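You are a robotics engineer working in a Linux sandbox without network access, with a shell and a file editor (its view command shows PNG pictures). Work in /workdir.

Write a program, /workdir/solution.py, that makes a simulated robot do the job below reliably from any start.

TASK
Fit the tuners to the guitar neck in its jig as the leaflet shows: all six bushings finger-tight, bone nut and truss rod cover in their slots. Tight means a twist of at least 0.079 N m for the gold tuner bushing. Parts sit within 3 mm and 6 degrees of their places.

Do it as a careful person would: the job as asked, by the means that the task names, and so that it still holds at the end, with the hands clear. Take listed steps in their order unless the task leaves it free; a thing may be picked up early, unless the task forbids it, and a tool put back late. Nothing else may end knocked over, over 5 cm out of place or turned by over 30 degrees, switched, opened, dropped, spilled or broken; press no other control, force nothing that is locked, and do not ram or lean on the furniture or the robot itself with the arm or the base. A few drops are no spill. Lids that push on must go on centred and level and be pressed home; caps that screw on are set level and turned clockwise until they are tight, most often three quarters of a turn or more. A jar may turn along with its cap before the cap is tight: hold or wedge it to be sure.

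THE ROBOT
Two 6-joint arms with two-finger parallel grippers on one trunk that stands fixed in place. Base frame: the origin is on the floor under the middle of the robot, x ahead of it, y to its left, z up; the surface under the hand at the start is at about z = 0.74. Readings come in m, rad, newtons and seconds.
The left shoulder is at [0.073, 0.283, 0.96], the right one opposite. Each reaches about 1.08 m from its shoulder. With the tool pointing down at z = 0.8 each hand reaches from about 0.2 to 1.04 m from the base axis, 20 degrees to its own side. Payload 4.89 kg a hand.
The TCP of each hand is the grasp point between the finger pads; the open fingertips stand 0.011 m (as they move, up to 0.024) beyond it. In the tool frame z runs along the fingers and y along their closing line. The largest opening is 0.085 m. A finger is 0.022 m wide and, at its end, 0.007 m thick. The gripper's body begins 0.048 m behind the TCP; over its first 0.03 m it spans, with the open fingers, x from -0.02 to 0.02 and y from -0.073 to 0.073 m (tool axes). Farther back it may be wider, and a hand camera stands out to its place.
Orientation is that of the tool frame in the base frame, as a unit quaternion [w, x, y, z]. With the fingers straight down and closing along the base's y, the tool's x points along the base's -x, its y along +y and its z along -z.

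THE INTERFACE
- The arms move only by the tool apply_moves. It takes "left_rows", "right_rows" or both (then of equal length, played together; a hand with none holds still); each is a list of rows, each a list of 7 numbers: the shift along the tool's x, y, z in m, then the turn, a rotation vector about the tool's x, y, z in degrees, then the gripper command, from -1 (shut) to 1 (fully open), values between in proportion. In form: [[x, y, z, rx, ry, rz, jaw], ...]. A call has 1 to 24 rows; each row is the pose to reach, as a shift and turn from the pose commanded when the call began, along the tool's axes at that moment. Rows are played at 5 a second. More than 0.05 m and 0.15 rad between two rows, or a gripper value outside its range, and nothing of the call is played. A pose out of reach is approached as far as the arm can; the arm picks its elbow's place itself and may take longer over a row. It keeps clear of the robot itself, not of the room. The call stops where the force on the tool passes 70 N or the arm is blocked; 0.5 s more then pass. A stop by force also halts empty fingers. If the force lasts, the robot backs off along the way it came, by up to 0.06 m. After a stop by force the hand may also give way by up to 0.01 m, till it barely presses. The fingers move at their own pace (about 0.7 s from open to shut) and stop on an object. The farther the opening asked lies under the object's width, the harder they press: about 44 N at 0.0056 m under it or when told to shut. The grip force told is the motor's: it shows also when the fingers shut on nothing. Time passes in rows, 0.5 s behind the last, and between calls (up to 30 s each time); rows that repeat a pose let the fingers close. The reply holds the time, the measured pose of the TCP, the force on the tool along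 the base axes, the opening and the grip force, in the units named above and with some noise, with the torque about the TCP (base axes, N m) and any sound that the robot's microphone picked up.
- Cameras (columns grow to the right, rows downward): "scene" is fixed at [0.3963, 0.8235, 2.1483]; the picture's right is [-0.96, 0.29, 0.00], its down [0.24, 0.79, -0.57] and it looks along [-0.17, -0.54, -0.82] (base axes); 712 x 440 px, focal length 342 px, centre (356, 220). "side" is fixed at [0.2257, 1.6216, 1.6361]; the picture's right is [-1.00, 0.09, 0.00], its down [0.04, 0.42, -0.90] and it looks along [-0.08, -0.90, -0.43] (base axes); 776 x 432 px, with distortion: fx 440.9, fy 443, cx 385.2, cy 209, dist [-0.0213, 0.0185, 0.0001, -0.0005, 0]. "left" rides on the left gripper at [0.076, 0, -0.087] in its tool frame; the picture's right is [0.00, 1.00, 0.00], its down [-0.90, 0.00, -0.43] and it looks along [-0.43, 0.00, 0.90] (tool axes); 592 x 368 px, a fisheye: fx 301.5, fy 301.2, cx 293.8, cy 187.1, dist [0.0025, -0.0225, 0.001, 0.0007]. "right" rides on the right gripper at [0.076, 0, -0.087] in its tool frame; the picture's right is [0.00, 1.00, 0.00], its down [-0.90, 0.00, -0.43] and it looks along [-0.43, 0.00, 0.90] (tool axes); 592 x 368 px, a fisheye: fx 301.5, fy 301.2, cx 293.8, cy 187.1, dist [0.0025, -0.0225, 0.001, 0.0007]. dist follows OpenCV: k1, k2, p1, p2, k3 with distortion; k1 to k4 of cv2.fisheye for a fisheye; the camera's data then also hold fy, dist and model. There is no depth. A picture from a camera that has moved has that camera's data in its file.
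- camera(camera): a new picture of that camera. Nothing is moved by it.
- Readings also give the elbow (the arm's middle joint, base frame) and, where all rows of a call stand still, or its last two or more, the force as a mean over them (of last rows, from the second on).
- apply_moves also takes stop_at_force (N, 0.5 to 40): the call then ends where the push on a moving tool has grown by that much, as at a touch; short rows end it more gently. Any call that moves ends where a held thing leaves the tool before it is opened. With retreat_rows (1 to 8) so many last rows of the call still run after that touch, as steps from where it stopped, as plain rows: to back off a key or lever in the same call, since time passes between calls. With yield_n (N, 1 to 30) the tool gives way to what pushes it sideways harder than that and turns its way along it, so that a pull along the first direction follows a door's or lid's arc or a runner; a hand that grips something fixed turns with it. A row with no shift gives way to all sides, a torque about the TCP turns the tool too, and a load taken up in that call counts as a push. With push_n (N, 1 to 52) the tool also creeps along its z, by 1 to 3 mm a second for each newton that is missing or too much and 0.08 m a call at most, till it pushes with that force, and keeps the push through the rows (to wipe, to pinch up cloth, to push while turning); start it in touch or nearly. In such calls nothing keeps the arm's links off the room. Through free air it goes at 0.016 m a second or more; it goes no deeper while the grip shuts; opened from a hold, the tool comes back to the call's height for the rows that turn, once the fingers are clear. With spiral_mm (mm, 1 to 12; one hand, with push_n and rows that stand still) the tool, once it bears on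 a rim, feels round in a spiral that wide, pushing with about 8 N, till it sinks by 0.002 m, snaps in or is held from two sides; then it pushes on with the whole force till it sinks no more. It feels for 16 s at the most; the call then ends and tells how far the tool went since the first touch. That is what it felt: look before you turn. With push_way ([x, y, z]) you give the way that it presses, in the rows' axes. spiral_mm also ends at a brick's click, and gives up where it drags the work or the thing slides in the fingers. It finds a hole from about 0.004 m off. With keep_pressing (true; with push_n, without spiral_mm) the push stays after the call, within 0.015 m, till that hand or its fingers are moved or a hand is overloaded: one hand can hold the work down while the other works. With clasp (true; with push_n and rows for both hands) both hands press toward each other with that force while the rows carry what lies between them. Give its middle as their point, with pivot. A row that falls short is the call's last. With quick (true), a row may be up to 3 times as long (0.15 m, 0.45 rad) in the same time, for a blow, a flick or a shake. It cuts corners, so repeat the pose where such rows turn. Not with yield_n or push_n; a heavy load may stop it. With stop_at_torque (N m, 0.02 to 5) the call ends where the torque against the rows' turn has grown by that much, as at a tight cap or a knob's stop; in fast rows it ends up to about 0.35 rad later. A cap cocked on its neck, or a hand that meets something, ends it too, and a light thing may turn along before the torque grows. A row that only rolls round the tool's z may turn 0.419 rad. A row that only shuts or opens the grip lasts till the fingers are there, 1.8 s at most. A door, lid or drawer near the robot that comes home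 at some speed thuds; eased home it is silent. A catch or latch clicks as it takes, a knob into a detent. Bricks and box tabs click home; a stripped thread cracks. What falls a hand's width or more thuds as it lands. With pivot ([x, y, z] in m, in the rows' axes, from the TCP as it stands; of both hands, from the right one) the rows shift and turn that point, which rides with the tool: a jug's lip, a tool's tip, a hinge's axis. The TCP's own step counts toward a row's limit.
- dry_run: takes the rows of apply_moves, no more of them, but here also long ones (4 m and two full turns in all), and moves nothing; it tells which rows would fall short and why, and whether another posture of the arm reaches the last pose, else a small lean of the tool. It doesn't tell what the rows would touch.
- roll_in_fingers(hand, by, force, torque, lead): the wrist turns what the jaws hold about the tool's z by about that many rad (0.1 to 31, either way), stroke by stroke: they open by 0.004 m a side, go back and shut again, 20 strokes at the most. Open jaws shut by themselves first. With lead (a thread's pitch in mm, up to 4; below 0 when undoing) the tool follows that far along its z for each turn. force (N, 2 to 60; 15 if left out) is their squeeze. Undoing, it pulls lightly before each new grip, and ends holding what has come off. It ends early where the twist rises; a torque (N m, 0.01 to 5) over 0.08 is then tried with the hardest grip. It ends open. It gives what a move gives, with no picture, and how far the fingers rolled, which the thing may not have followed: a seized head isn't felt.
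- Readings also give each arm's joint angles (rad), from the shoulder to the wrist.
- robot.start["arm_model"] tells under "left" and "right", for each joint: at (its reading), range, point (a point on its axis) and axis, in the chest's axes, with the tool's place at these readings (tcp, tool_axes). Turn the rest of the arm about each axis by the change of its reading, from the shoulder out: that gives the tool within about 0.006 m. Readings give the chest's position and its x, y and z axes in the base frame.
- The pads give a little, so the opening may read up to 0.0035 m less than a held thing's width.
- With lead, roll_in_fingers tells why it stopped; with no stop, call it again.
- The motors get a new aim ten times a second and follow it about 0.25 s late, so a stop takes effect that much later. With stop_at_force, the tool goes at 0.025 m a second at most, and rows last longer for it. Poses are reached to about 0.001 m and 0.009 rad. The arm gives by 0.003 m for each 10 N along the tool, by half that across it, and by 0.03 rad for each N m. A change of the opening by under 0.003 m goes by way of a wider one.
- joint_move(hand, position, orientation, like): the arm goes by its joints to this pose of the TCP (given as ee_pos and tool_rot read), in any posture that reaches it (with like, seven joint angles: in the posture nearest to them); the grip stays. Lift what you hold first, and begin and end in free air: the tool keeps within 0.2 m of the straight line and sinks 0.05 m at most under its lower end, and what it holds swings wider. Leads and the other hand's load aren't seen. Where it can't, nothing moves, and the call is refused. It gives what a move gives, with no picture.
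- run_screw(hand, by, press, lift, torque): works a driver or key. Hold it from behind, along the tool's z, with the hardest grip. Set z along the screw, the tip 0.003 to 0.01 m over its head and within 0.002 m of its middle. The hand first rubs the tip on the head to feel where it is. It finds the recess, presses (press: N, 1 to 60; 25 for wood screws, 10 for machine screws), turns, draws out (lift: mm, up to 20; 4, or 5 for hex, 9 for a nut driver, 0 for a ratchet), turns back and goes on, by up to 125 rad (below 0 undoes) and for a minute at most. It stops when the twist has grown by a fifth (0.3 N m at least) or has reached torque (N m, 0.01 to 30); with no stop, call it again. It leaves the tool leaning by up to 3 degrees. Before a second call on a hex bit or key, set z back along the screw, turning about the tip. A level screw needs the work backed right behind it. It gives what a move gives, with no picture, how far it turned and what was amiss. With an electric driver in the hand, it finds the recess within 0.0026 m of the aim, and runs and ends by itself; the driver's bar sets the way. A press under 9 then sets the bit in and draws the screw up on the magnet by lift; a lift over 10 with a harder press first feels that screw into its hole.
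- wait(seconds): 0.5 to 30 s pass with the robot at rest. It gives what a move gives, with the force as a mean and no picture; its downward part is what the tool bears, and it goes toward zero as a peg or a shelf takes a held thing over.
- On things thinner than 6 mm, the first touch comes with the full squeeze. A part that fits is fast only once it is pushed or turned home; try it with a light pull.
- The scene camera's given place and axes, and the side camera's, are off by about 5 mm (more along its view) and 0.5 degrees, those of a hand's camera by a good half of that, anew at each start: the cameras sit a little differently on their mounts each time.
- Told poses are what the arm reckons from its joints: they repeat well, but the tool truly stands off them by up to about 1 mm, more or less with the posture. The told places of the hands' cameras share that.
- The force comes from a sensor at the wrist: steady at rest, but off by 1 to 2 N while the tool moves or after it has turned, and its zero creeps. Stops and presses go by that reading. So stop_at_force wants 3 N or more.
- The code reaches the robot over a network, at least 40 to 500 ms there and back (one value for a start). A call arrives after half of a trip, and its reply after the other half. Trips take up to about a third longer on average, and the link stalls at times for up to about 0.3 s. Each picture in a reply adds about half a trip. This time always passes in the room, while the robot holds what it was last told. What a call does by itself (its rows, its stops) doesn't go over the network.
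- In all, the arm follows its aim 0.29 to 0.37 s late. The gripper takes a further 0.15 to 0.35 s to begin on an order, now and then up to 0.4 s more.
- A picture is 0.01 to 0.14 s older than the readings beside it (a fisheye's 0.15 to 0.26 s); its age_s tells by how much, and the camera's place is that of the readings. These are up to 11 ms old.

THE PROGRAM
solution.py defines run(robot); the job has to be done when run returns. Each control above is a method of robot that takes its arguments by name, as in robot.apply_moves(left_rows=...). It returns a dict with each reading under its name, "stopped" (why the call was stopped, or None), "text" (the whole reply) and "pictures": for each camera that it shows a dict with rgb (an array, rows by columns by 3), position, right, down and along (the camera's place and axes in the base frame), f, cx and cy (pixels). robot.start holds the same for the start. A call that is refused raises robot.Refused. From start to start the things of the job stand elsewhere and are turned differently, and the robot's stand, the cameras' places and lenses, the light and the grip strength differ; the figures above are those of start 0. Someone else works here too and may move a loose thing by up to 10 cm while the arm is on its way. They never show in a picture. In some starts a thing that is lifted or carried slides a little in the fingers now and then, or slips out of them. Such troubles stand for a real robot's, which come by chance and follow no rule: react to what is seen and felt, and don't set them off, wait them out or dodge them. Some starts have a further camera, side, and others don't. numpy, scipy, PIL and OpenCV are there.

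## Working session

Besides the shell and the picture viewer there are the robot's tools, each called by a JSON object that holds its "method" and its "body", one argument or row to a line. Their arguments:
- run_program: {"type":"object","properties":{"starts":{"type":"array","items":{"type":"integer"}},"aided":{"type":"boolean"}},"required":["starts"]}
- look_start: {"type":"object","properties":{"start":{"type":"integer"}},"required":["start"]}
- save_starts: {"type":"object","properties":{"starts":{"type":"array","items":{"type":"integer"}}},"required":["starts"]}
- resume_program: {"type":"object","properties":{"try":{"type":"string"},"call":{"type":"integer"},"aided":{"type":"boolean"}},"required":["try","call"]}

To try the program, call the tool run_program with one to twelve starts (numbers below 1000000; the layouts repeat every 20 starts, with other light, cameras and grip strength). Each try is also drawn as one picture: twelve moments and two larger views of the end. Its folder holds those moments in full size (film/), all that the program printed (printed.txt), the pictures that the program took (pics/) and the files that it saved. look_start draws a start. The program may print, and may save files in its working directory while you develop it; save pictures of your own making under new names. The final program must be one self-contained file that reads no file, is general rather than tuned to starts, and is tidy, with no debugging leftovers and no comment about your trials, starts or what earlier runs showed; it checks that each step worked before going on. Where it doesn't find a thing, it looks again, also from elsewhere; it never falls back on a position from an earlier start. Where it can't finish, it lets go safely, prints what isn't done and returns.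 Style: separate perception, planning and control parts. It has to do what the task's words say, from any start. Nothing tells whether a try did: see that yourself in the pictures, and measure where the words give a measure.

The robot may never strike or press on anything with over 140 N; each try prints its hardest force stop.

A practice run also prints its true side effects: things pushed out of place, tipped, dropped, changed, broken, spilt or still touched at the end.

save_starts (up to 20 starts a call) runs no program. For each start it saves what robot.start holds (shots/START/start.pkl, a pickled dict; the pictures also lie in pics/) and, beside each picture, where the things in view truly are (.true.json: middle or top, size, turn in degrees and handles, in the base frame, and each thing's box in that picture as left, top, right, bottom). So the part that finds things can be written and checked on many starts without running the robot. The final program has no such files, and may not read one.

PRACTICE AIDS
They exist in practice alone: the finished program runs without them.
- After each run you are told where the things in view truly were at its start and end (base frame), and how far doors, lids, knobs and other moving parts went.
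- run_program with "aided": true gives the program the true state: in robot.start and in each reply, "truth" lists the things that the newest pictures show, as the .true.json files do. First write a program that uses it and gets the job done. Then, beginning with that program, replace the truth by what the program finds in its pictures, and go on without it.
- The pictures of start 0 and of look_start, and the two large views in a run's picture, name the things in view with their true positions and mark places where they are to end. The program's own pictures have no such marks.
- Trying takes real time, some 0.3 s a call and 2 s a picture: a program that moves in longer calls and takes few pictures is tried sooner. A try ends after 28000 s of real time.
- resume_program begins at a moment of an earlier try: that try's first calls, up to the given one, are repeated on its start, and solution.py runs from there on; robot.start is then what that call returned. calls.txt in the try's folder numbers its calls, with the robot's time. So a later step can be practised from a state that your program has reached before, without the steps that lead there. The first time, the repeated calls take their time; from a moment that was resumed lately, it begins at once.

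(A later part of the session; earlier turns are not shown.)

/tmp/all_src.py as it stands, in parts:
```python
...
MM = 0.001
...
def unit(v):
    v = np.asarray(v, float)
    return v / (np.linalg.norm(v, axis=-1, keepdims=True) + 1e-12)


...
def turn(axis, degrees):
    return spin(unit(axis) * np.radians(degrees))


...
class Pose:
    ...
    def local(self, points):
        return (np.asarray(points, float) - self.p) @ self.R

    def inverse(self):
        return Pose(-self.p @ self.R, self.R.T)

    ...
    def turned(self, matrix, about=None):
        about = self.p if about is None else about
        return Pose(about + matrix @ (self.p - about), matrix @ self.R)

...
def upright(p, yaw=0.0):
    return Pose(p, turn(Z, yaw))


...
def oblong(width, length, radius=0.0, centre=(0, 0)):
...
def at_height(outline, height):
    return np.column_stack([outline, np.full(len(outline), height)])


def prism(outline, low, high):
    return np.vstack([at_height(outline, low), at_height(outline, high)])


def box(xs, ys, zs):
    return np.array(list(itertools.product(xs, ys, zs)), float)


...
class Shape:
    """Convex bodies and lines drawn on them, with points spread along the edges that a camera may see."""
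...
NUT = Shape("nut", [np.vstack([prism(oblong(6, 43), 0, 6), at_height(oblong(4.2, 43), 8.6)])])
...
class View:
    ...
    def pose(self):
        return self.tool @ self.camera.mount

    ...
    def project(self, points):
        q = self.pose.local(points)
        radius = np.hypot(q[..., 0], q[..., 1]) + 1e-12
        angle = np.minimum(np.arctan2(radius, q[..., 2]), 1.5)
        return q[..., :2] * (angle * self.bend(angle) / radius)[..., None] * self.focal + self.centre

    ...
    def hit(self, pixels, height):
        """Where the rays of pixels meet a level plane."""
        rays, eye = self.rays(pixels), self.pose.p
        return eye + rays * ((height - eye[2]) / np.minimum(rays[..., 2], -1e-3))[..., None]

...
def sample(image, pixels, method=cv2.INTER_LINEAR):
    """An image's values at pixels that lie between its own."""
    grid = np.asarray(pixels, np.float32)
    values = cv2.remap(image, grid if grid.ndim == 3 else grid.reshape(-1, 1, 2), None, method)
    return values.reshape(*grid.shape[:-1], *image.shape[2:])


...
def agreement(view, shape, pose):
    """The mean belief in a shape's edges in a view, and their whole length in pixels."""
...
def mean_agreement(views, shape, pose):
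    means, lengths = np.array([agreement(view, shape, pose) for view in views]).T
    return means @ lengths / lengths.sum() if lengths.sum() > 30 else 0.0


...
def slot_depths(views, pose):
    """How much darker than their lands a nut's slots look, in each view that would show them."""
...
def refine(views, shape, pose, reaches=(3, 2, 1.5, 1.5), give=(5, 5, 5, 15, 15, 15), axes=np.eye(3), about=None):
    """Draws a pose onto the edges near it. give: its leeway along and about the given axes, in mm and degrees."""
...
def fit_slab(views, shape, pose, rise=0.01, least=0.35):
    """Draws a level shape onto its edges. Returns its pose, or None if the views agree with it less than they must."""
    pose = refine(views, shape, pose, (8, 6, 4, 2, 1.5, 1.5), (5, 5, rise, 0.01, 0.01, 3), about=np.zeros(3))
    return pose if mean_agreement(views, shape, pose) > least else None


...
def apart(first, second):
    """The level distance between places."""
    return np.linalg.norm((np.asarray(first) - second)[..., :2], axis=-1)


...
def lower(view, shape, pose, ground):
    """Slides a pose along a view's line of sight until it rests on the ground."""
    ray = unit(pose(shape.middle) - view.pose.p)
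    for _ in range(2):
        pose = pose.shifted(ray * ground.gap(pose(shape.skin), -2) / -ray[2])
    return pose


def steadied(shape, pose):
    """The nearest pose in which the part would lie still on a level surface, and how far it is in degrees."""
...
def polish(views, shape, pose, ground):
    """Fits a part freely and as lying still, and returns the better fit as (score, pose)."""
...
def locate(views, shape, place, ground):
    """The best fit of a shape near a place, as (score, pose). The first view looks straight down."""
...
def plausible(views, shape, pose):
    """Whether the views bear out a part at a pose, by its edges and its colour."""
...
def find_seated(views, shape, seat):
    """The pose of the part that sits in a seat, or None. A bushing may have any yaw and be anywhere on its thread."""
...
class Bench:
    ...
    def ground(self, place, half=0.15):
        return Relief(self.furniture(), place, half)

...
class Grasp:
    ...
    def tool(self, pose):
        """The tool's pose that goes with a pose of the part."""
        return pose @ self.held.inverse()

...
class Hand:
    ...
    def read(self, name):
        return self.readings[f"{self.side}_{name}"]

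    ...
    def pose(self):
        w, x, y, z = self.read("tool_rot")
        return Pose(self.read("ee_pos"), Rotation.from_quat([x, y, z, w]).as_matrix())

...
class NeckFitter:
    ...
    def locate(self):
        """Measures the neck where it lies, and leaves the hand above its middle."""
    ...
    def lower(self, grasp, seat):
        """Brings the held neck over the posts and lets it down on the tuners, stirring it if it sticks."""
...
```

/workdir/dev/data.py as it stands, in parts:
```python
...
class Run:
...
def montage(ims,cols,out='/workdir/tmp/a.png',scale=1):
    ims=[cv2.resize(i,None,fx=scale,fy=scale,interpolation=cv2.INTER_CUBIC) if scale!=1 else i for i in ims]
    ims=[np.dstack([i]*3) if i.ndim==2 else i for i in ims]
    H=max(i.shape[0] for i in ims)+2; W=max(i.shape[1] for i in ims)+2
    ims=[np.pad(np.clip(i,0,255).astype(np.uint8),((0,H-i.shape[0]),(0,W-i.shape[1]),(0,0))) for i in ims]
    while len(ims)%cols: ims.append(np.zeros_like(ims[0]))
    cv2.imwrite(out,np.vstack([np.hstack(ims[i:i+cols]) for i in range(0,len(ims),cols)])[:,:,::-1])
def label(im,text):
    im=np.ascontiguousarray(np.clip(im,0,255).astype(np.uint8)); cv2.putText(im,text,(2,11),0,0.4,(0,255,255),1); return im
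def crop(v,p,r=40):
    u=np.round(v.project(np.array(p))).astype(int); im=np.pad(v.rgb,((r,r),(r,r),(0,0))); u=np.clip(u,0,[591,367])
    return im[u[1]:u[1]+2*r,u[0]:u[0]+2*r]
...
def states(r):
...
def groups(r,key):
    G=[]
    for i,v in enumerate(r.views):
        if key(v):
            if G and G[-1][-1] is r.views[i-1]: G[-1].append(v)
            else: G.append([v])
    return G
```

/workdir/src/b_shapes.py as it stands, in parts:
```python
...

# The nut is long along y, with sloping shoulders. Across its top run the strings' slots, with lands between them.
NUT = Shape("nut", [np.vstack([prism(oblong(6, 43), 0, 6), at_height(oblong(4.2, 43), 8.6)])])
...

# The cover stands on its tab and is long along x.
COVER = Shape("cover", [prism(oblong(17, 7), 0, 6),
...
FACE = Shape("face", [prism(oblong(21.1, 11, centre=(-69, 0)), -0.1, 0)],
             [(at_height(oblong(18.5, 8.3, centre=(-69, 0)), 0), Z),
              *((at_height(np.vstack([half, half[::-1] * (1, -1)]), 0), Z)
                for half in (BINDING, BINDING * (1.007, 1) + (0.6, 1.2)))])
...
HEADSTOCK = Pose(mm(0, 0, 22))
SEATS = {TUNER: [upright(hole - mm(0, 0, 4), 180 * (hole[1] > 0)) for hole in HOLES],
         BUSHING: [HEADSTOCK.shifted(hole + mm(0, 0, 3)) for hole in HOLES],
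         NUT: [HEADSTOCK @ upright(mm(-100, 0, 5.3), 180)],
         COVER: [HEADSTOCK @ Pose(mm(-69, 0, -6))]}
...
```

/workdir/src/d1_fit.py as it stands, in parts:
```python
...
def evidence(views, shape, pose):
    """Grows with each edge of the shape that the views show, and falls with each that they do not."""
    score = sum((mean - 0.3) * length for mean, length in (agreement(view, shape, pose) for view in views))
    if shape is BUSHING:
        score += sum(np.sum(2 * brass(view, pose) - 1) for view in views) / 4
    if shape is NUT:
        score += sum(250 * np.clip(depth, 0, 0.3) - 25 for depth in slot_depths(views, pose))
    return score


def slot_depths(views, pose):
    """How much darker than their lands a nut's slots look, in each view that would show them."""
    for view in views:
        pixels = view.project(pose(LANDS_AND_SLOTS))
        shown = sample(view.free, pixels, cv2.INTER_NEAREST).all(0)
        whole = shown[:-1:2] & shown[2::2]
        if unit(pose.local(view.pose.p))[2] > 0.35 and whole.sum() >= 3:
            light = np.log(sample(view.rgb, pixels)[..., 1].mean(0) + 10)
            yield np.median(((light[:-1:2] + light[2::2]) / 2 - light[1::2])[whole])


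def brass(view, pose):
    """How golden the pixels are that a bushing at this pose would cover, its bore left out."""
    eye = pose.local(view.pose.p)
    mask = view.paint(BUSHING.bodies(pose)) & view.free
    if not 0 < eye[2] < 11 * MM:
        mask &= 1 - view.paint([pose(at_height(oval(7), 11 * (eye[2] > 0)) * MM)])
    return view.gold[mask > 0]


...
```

View /workdir/tmp/a.png

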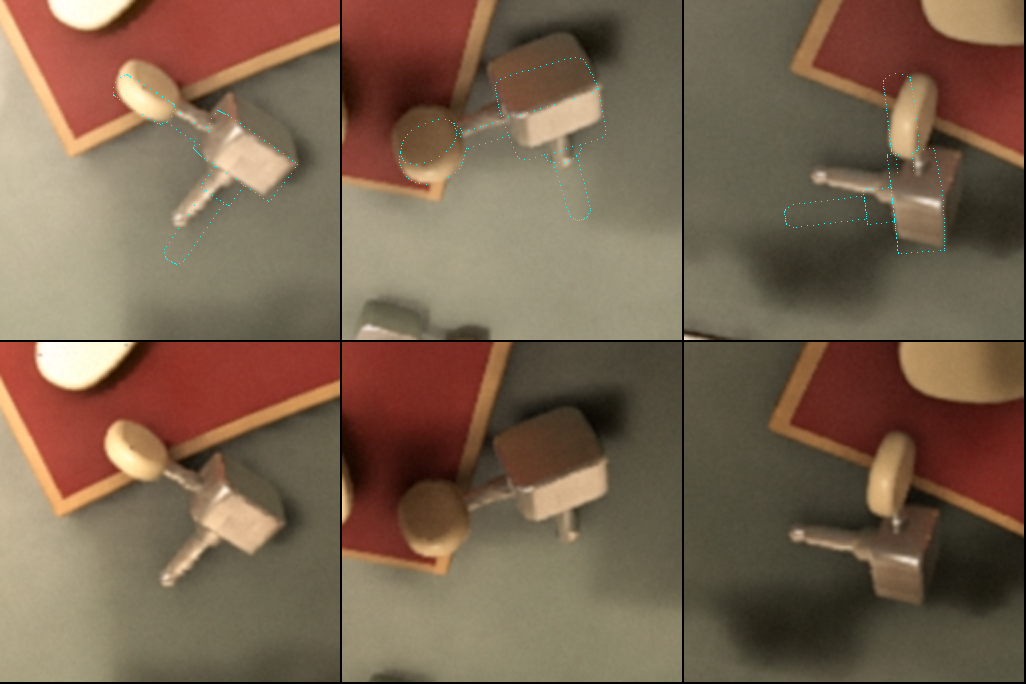

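```bash
cd /workdir && cat > /tmp/t6.py <<'E'
exec(open('/workdir/dev/data.py').read())
r=Run('/workdir/runs/024_start21'); S=states(r); ims=[]
for g in [g for g in groups(r,lambda v:v.tag.endswith('/find')) if 652<g[0].d['call']<760]:
    g=g[-3:]; b=S[652]
    t=[t for t in g[-1].truth if 'nut' in t['name']][0]; c=np.array(t['centre']); V=sorted(g,key=lambda v:-unit(v.pose.p-c)[2]); gr=b.ground(c)
    sc,q=locate(V,NUT,c,gr); q=steadied(NUT,q)[0]; print(g[-1].d['call'],t['yaw'],t['tilt'])
    for roll in(0,90,180,270):
        p=q.turned(turn(q.R[:,1],roll),q(NUT.middle)); p=lower(V[0],NUT,p,gr); p=refine(V,NUT,p,(3,2,1.5,1.5),(3,3,0.1,.01,.01,10))
        print('   top',p.R[:,2].round(1),'edges %.0f'%sum((m-.3)*l for m,l in(agreement(v,NUT,p) for v in V)),'slots',np.round(list(slot_depths(V,p)),2),np.round([unit(p.local(v.pose.p))[2] for v in V],2))
    if len(ims)<18: ims+=[label(cv2.resize(crop(v,c,55),None,fx=1.6,fy=1.6,interpolation=cv2.INTER_CUBIC),str(g[-1].d['call'])) for v in V]
montage(ims,6)
E
python /tmp/t6.py
```

```text
658 0.0 0
   top [ 0.  0. -1.] edges 290 slots [] [-0.99 -0.8  -0.8 ]
   top [-1. -0. -0.] edges 124 slots [0.05] [0.15 0.52 0.23]
   top [ 0. -0.  1.] edges 178 slots [0.45 0.14 0.13] [0.99 0.82 0.82]
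   top [1. 0. 0.] edges 80 slots [] [-0.1  -0.48 -0.17]
675 -138.0 90
   top [-0.7 -0.7  0. ] edges 329 slots [-0.04] [ 0.1  -0.17  0.59]
   top [ 0. -0.  1.] edges -20 slots [-0.   -0.   -0.01] [0.99 0.82 0.82]
   top [0.7 0.7 0. ] edges 272 slots [] [-0.05  0.22 -0.55]
   top [-0. -0. -1.] edges 119 slots [] [-0.99 -0.8  -0.8 ]
693 -138.0 180
   top [ 0.  0. -1.] edges 334 slots [] [-0.99 -0.81 -0.8 ]
   top [-0.7 -0.7 -0. ] edges 14 slots [-0.01] [ 0.12 -0.14  0.6 ]
   top [-0.  0.  1.] edges 100 slots [-0.    0.01  0.02] [0.99 0.83 0.82]
   top [0.7 0.7 0. ] edges 2 slots [] [-0.06  0.2  -0.56]
712 -48.0 90
   top [-0.7  0.7 -0. ] edges 345 slots [0.03] [0.24 0.24 0.62]
   top [ 0. -0. -1.] edges 101 slots [] [-0.97 -0.8  -0.77]
   top [ 0.7 -0.7  0. ] edges 262 slots [] [-0.2  -0.19 -0.59]
   top [ 0. -0.  1.] edges 49 slots [ 0.02 -0.02  0.  ] [0.97 0.82 0.78]
729 -18.0 90
   top [ 0.9 -0.3  0. ] edges 171 slots [] [-0.06 -0.31 -0.3 ]
   top [ 0. -0.  1.] edges 54 slots [-0.   -0.01 -0.02] [1.   0.83 0.83]
   top [-0.9  0.3 -0. ] edges 269 slots [0.04 0.05] [0.11 0.36 0.35]
   top [-0.  0. -1.] edges 25 slots [] [-1.   -0.82 -0.82]
837 51.0 90
   top [-0.6 -0.8  0. ] edges 291 slots [0.52] [ 0.08  0.58 -0.24]
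   top [ 0. -0.  1.] edges 0 slots [-0.  0. -0.] [0.99 0.82 0.82]
   top [0.6 0.8 0. ] edges 243 slots [] [-0.03 -0.54  0.29]
   top [-0. -0. -1.] edges 26 slots [] [-0.99 -0.8  -0.8 ]
```

View /workdir/tmp/a.png

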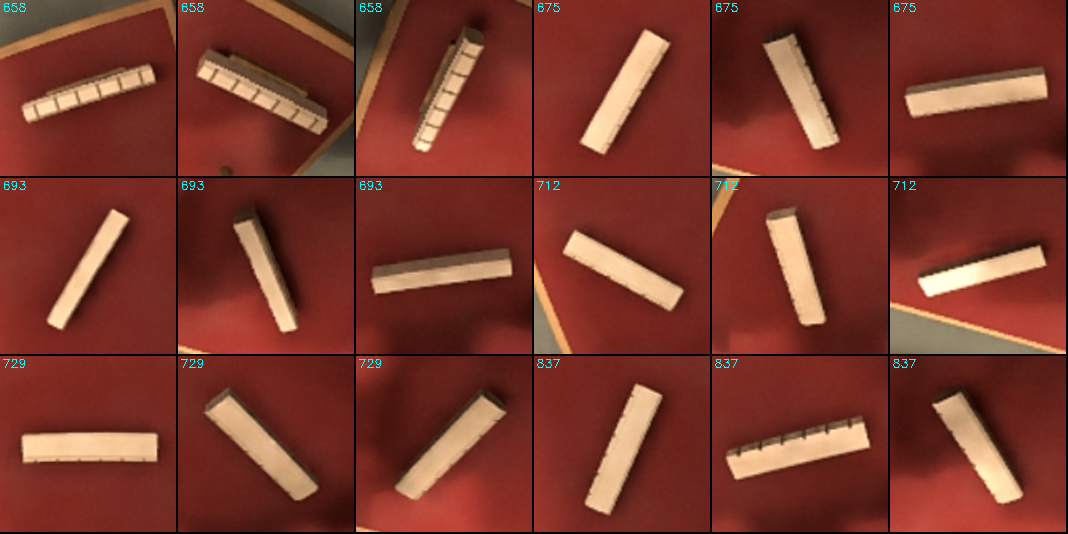

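```bash
cd /workdir && cat > /tmp/t7.py <<'E'
exec(open('/workdir/dev/data.py').read())
import pickle
EX=[]
for f in sorted(glob.glob('/workdir/runs/02[34]_start*')):
    r=Run(f)
    if len(r.views)<60: continue
    S=states(r)
    for g in groups(r,lambda v:v.tag.endswith('/find')):
        g=g[-3:]
        if len(g)<3 or (r.start==21 and g[0].d['call']>760): continue
        T=[t for t in g[-1].truth if 'nut' in t['name']]
        if not T: continue
        t=T[0]; c=np.array(t['centre'])
        k=g[1].hit(g[1].project(g[1].pose.p+g[1].tool.R@turn(Y,-8)@Z*0.16),0.757)
        if apart(k,c)>0.02: continue
        b=S[max(n for n in S if n<=g[0].d['call'])]
        V=sorted(g,key=lambda v:-unit(v.pose.p-c)[2]); gr=b.ground(c)
        sc,q=locate(V,NUT,c,gr); q=steadied(NUT,q)[0]
        EX.append((r.start,t,V,gr,q))
def fit(V,sh,p,gr):
    p=lower(V[0],sh,p,gr); p=refine(V,sh,p,(3,2,1.5,1.5),(3,3,1,.01,.01,10)); return p
for name,c in dict(old=np.vstack([prism(oblong(6,43),0,6),at_height(oblong(4.2,43),8.6)]),box=prism(oblong(6,43),0,8.6),box9=prism(oblong(6,43),0,9),
   ch=np.vstack([prism(oblong(6,43),0,8),at_height(oblong(5,43),8.6)]),ch9=np.vstack([prism(oblong(6,43),0,8.3),at_height(oblong(5,43),9)]),tap=np.vstack([prism(oblong(6,43),0,5),at_height(oblong(5,43),9)])).items():
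    sh=Shape('n',[c]); A=[];B=[];Zs=[]
    for s,t,V,gr,q in EX:
        if t['tilt']==0:
            p=fit(V,sh,upright([*t['centre'][:2],0.754],t['yaw']),gr); A.append(mean_agreement(V,sh,p)); Zs.append(p.p[2])
        else: B.append(max(mean_agreement(V,sh,fit(V,sh,q.turned(turn(q.R[:,1],k),q(NUT.middle)),gr)) for k in(0,180)))
    print(name,len(A),'%.3f'%np.mean(A),'z %.4f'%np.mean(Zs),np.round(B,2))
print(EX[0][1])
sh=Shape('n',[prism(oblong(6,43),0,8.6)])
for s,t,V,gr,q in EX:
    if t['tilt']==90:
        for k in(0,180):
            p=fit(V,sh,q.turned(turn(q.R[:,1],k),q(NUT.middle)),gr); side=np.sign(p.R[2,0]); out=[]
            for v in V:
                row=[]
                for z in(7.6,8.1,8.6,9.1):
                    pts=box((3*side,),np.arange(-21,22,3.5).clip(-20,20),(z,))*MM
                    light=np.log(sample(v.rgb,v.project(p(pts)))[...,1]+10.)
                    row.append(np.median((light[:-1:2]+light[2::2])/2-light[1::2]))
                out.append(np.round(row,2))
            print(s,t['yaw'],p.R[:,2].round(1),*out)
E
python /tmp/t7.py
```

```text
old 21 0.561 z 0.7544 [0.76 0.78 0.77 0.66]
box 21 0.586 z 0.7534 [0.71 0.73 0.66 0.61]
box9 21 0.588 z 0.7531 [0.72 0.71 0.65 0.69]
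ch 21 0.560 z 0.7541 [0.76 0.75 0.74 0.64]
ch9 21 0.547 z 0.7537 [0.78 0.73 0.73 0.72]
tap 21 0.459 z 0.7537 [0.77 0.71 0.72 0.71]
{'name': 'slotted bone nut', 'centre': [0.614, 0.223, 0.758], 'size': [0.006, 0.043, 0.009], 'yaw': 0.0, 'tilt': 0, 'foot_top_z': [0.754, 0.763]}
21 -138.0 [-0.7 -0.7  0. ] [ 0.   -0.01 -0.01 -0.04] [ 0.    0.01 -0.08 -0.09] [ 0.    0.    0.01 -0.  ]
21 -138.0 [ 0.7  0.7 -0. ] [0.02 0.15 0.25 0.31] [-0.    0.05  0.21  0.32] [ 0.05  0.08 -0.09 -0.17]
21 -48.0 [-0.7  0.7 -0. ] [ 0.01  0.01  0.   -0.01] [ 0.    0.01 -0.   -0.01] [-0.01 -0.01 -0.    0.01]
21 -48.0 [ 0.7 -0.7  0. ] [ 0.18  0.22  0.19 -0.04] [0.04 0.14 0.17 0.06] [ 0.03  0.02 -0.03 -0.1 ]
21 -18.0 [ 1.  -0.3  0. ] [0.02 0.16 0.28 0.18] [ 0.06  0.09  0.02 -0.1 ] [ 0.05  0.14  0.14 -0.02]
21 -18.0 [-1.   0.3 -0. ] [-0.   -0.01  0.    0.03] [-0.   -0.02 -0.02 -0.05] [ 0.01  0.01  0.   -0.  ]
```

```bash
cd /workdir && python - <<'E'
p='src/b_shapes.py'; s=open(p).read()
old=s[s.index('# The nut is long along y'):s.index('# The cover stands on its tab')]
new='''# The nut is long along y. Across its top run the strings' slots, with lands between them; they notch its sides.
NUT = Shape("nut", [prism(oblong(6, 43), 0, 8.6)])
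LANDS_AND_SLOTS = np.arange(-21, 22, 3.5).clip(-20, 20)[:, None] * Y * MM
ON_TOP = box((-1, 0, 1), (0,), (8.6,))[:, None] * MM + LANDS_AND_SLOTS
ON_SIDE = box((3,), (0,), (8, 8.3, 8.6))[:, None] * MM + LANDS_AND_SLOTS

'''
s=s.replace(old,new); open(p,'w').write(s)
p='src/d1_fit.py'; s=open(p).read()
old=s[s.index('def slot_depths('):s.index('def brass(')]
new='''def slot_depths(views, pose):
    """How much darker than their lands a nut's slots look in each view, on the face that is up."""
    rows = ON_TOP if pose.tilt < 45 else ON_SIDE * (np.sign(pose.R[2, 0]), 1, 1)
    for view in views if pose.tilt < 135 else ():
        pixels = view.project(pose(rows))
        shown = sample(view.free, pixels, cv2.INTER_NEAREST).all(0)
        whole = shown[:-1:2] & shown[2::2]
        if whole.sum() >= 3:
            light = np.log(sample(view.rgb, pixels)[..., 1].mean(0) + 10)
            yield np.median(((light[:-1:2] + light[2::2]) / 2 - light[1::2])[whole])


'''
s=s.replace(old,new)
s=s.replace("score += sum(250 * np.clip(depth, 0, 0.3) - 25 for depth in slot_depths(views, pose))","score += sum(400 * np.clip(depth, 0, 0.3) - 20 for depth in slot_depths(views, pose))")
open(p,'w').write(s)
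E
cat > dev/t_nut.py <<'E'
exec(open('/workdir/dev/data.py').read())
A=[];N=[]
for f in sorted(sum((glob.glob('/workdir/runs/%s_start*'%n) for n in sys.argv[1:]),[])):
    r=Run(f)
    if len(r.views)<30: continue
    S=states(r)
    for g in groups(r,lambda v:v.tag.endswith('/find')):
        g=g[-3:]
        if len(g)<3 or (r.start==21 and 760<g[0].d['call']<830): continue
        T=[t for t in g[-1].truth if 'nut' in t['name']]
        if not T: continue
        t=T[0]; c=np.array(t['centre'])
        k=g[1].hit(g[1].project(g[1].pose.p+g[1].tool.R@turn(Y,-8)@Z*0.16),0.757)
        if apart(k,c)>0.02: continue
        b=S[max(n for n in S if n<=g[0].d['call'])]
        V=sorted(g,key=lambda v:-unit(v.pose.p-c)[2]); gr=b.ground(c)
        sc,q=locate(V,NUT,c,gr); alt=max(polish(V,NUT,q.turned(turn(q.R[:,1],k),q(NUT.middle)),gr)[0] for k in(90,180,270))
        print(r.start,'true',t['tilt'],'fit %.0f'%q.tilt,q.R[:,2].round(1),((q(NUT.middle)-c)/MM).round(1),'score %.0f alt %.0f'%(sc,alt),'a %.2f'%mean_agreement(V,NUT,q),np.round(list(slot_depths(V,q)),2),plausible(V,NUT,q))
    for g in groups(r,lambda v:v.tag.endswith('/inspect')):
        b=S[max(n for n in S if n<=g[0].d['call'])]
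        if not b.neck_fitted or len(g)<2: continue
        V=g[:2]; j=fit_slab(V,FACE,b.jig@HEADSTOCK,rise=3,least=0.3)
        if not j: continue
        seat=j@HEADSTOCK.inverse()@SEATS[NUT][0]
        aim=V[0].hit(V[0].project(V[0].pose.p+V[0].tool.R@turn(Y,-12)@Z*0.15),0.805)
        if apart(aim,seat.p)>0.04: continue
        T=[t for t in V[-1].truth if 'nut' in t['name'] and apart(t['centre'],seat.p)<0.01]
        p=find_seated(V,NUT,seat)
        if T and p: A.append([*(p(NUT.middle)-seat(NUT.middle))/MM,mean_agreement(V,NUT,p),max(slot_depths(V,p))])
        elif T or p: print('   SEATED WRONG',r.start,g[0].d['call'],T,p)
        else: N.append(0)
A=np.array(A); print(len(A),len(N),A.mean(0),A.std(0),A.min(0),A.max(0))
E
python dev/t_nut.py 023 024
```

```text
20 true 0 fit 0 [-0. -0.  1.] [-1.1 -0.1  0.2] score 458 alt 243 a 0.57 [0.47 0.46 0.17] True
24 true 0 fit 0 [ 0. -0.  1.] [-1.1 -0.2  0.2] score 520 alt 220 a 0.58 [0.45 0.43 0.34] True
26 true 0 fit 0 [-0.  0.  1.] [-0.6 -0.   0.3] score 489 alt 234 a 0.60 [0.31 0.27 0.22] True
28 true 0 fit 0 [-0. -0.  1.] [ 0.2 -0.3  0.2] score 422 alt 174 a 0.52 [0.36 0.29 0.18] True
29 true 0 fit 0 [-0.  0.  1.] [-0.8 -0.1  0.2] score 501 alt 199 a 0.56 [0.38 0.38 0.43] True
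31 true 0 fit 0 [-0.  0.  1.] [-0.  -0.1  0.3] score 553 alt 253 a 0.62 [0.42 0.37 0.34] True
32 true 0 fit 0 [0. 0. 1.] [-0.5  0.6  0.3] score 523 alt 223 a 0.58 [0.4  0.38 0.31] True
34 true 0 fit 0 [ 0. -0.  1.] [-0.9 -0.1  0.2] score 481 alt 182 a 0.53 [0.31 0.29 0.4 ] True
36 true 0 fit 0 [ 0. -0.  1.] [-0.5 -0.   0.2] score 491 alt 195 a 0.55 [0.4  0.29 0.36] True
39 true 0 fit 0 [-0.  0.  1.] [-0.3 -0.2  0.3] score 405 alt 170 a 0.52 [0.25 0.21 0.26] True
   SEATED WRONG 39 672 [{'name': 'slotted bone nut', 'centre': [0.7, -0.056, 0.805], 'size': [0.006, 0.043, 0.009], 'yaw': -90.0, 'tilt': 0, 'foot_top_z': [0.8, 0.809]}] None
21 true 0 fit 5 [-0.1 -0.   1. ] [ 0.7 -0.4  0.7] score 415 alt 253 a 0.70 [0.43 0.23 0.21] True
21 true 90 fit 90 [ 0.7  0.7 -0. ] [ 1.1 -0.3  0.1] score 404 alt 241 a 0.68 [0.17 0.19 0.06] True
21 true 180 fit 180 [ 0.  0. -1.] [ 0.7 -1.   0.5] score 307 alt 254 a 0.70 [] True
21 true 90 fit 90 [ 0.7 -0.7  0. ] [ 1.2 -0.2  0. ] score 365 alt 231 a 0.66 [0.21 0.16 0.02] True
21 true 90 fit 90 [ 0.9 -0.3  0. ] [ 0.9 -0.1  0.1] score 402 alt 261 a 0.59 [0.23 0.15 0.2 ] True
21 true 90 fit 90 [-0.6 -0.8  0. ] [ 1.  -0.6  0.2] score 518 alt 209 a 0.63 [0.31 0.24 0.25] True
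22 true 0 fit 0 [-0.  0.  1.] [ 0.  -0.7  0.2] score 480 alt 203 a 0.56 [0.4  0.24 0.4 ] True
23 true 0 fit 0 [ 0. -0.  1.] [-0.3 -0.   0.2] score 540 alt 238 a 0.61 [0.44 0.33 0.35] True
24 true 0 fit 0 [-0.  0.  1.] [-1.1 -0.2  0.2] score 556 alt 257 a 0.63 [0.42 0.39 0.44] True
   SEATED WRONG 24 649 [{'name': 'slotted bone nut', 'centre': [0.701, -0.006, 0.805], 'size': [0.006, 0.043, 0.009], 'yaw': -90.0, 'tilt': 0, 'foot_top_z': [0.8, 0.809]}] None
25 true 0 fit 0 [-0.  0.  1.] [-0.6 -0.5  0.2] score 514 alt 214 a 0.57 [0.35 0.32 0.38] True
26 true 0 fit 0 [-0.  0.  1.] [ 0.  -0.   0.3] score 488 alt 217 a 0.58 [0.33 0.29 0.24] True
27 true 0 fit 0 [-0.  0.  1.] [-0.7 -0.   0.3] score 538 alt 242 a 0.61 [0.41 0.33 0.3 ] True
30 true 0 fit 0 [ 0. -0.  1.] [-0.4  0.7  0.2] score 469 alt 178 a 0.53 [0.44 0.43 0.27] True
33 true 0 fit 0 [0. 0. 1.] [-0.1  0.2  0.2] score 516 alt 216 a 0.57 [0.44 0.43 0.34] True
35 true 0 fit 0 [ 0. -0.  1.] [-0.4 -0.5  0.3] score 519 alt 219 a 0.58 [0.36 0.34 0.46] True
38 true 0 fit 0 [-0.  0.  1.] [0.2 0.3 0.3] score 512 alt 211 a 0.57 [0.4  0.41 0.33] True
43 0 [ 0.413  0.269 -0.604  0.627  0.331] [0.583 0.378 0.715 0.079 0.056] [-1.023 -0.647 -1.877  0.428  0.151] [1.687 2.028 0.926 0.753 0.45 ]
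```

```bash
cd /workdir && ls -la . src dev && wc -l src/*.py
```

```text
.:
total 148
drwxr-xr-x  9 agent agent   4096 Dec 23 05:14 .
drwxr-xr-x 22 root  root    4096 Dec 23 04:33 ..
drwxr-xr-x  2 agent agent   4096 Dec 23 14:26 dev
drwxr-xr-x  2 agent agent   4096 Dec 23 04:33 pics
drwxr-xr-x 77 agent agent   4096 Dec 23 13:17 runs
drwxr-xr-x 22 agent agent   4096 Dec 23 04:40 shots
-rw-r--r--  1 agent agent 111656 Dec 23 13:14 solution.py
drwxr-xr-x  2 agent agent   4096 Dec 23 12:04 src
drwxr-xr-x  3 agent agent   4096 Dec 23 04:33 start0
drwxr-xr-x  2 agent agent   4096 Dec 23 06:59 tmp

dev:
total 108
drwxr-xr-x 2 agent agent 4096 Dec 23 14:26 .
drwxr-xr-x 9 agent agent 4096 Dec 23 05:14 ..
-rw-r--r-- 1 agent agent 3020 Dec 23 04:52 base.py
-rwxr-xr-x 1 agent agent  130 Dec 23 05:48 build.sh
-rw-r--r-- 1 agent agent 2338 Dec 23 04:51 cam.py
-rw-r--r-- 1 agent agent 3579 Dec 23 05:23 d1.py
-rw-r--r-- 1 agent agent 4929 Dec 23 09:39 data.py
-rw-r--r-- 1 agent agent  424 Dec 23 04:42 e1.py
-rw-r--r-- 1 agent agent 2433 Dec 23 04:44 e2.py
-rw-r--r-- 1 agent agent  825 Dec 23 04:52 e3.py
-rw-r--r-- 1 agent agent 2142 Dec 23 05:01 e4.py
-rw-r--r-- 1 agent agent  974 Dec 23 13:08 finds.py
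-rw-r--r-- 1 agent agent 7462 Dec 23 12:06 rec.py
-rw-r--r-- 1 agent agent  820 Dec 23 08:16 report.py
-rw-r--r-- 1 agent agent  325 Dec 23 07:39 resume.py
-rw-r--r-- 1 agent agent 1588 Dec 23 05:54 state38.py
-rw-r--r-- 1 agent agent 1916 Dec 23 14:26 t_nut.py
-rw-r--r-- 1 agent agent 2320 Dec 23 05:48 x1.py
-rw-r--r-- 1 agent agent 1164 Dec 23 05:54 x2.py
-rw-r--r-- 1 agent agent 1348 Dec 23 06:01 x3.py
-rw-r--r-- 1 agent agent  560 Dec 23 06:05 x4.py
-rw-r--r-- 1 agent agent  542 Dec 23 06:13 x5.py
-rw-r--r-- 1 agent agent  816 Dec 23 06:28 x6.py
-rw-r--r-- 1 agent agent 2110 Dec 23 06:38 x7.py
-rw-r--r-- 1 agent agent 1203 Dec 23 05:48 x_common.py

src:
total 140
drwxr-xr-x 2 agent agent  4096 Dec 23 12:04 .
drwxr-xr-x 9 agent agent  4096 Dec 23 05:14 ..
-rw-r--r-- 1 agent agent  3148 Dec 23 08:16 a_geometry.py
-rw-r--r-- 1 agent agent 11445 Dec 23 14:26 b_shapes.py
-rw-r--r-- 1 agent agent  7723 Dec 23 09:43 c_view.py
-rw-r--r-- 1 agent agent  6981 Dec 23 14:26 d1_fit.py
-rw-r--r-- 1 agent agent  8337 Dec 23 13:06 d2_bench.py
-rw-r--r-- 1 agent agent  7457 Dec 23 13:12 d3_parts.py
-rw-r--r-- 1 agent agent  8336 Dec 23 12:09 d4_model.py
-rw-r--r-- 1 agent agent  4108 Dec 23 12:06 e_arm.py
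-rw-r--r-- 1 agent agent 13543 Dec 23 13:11 f_plan.py
-rw-r--r-- 1 agent agent  5720 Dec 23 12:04 g_hand.py
-rw-r--r-- 1 agent agent  8752 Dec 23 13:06 h1_observer.py
-rw-r--r-- 1 agent agent  9160 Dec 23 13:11 h2_parts.py
-rw-r--r-- 1 agent agent  6667 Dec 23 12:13 h3_neck.py
-rw-r--r-- 1 agent agent  2940 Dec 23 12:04 i_run.py
   103 src/a_geometry.py
   204 src/b_shapes.py
   160 src/c_view.py
   135 src/d1_fit.py
   160 src/d2_bench.py
   145 src/d3_parts.py
   157 src/d4_model.py
    79 src/e_arm.py
   252 src/f_plan.py
   128 src/g_hand.py
   176 src/h1_observer.py
   191 src/h2_parts.py
   135 src/h3_neck.py
    67 src/i_run.py
  2092 total
```

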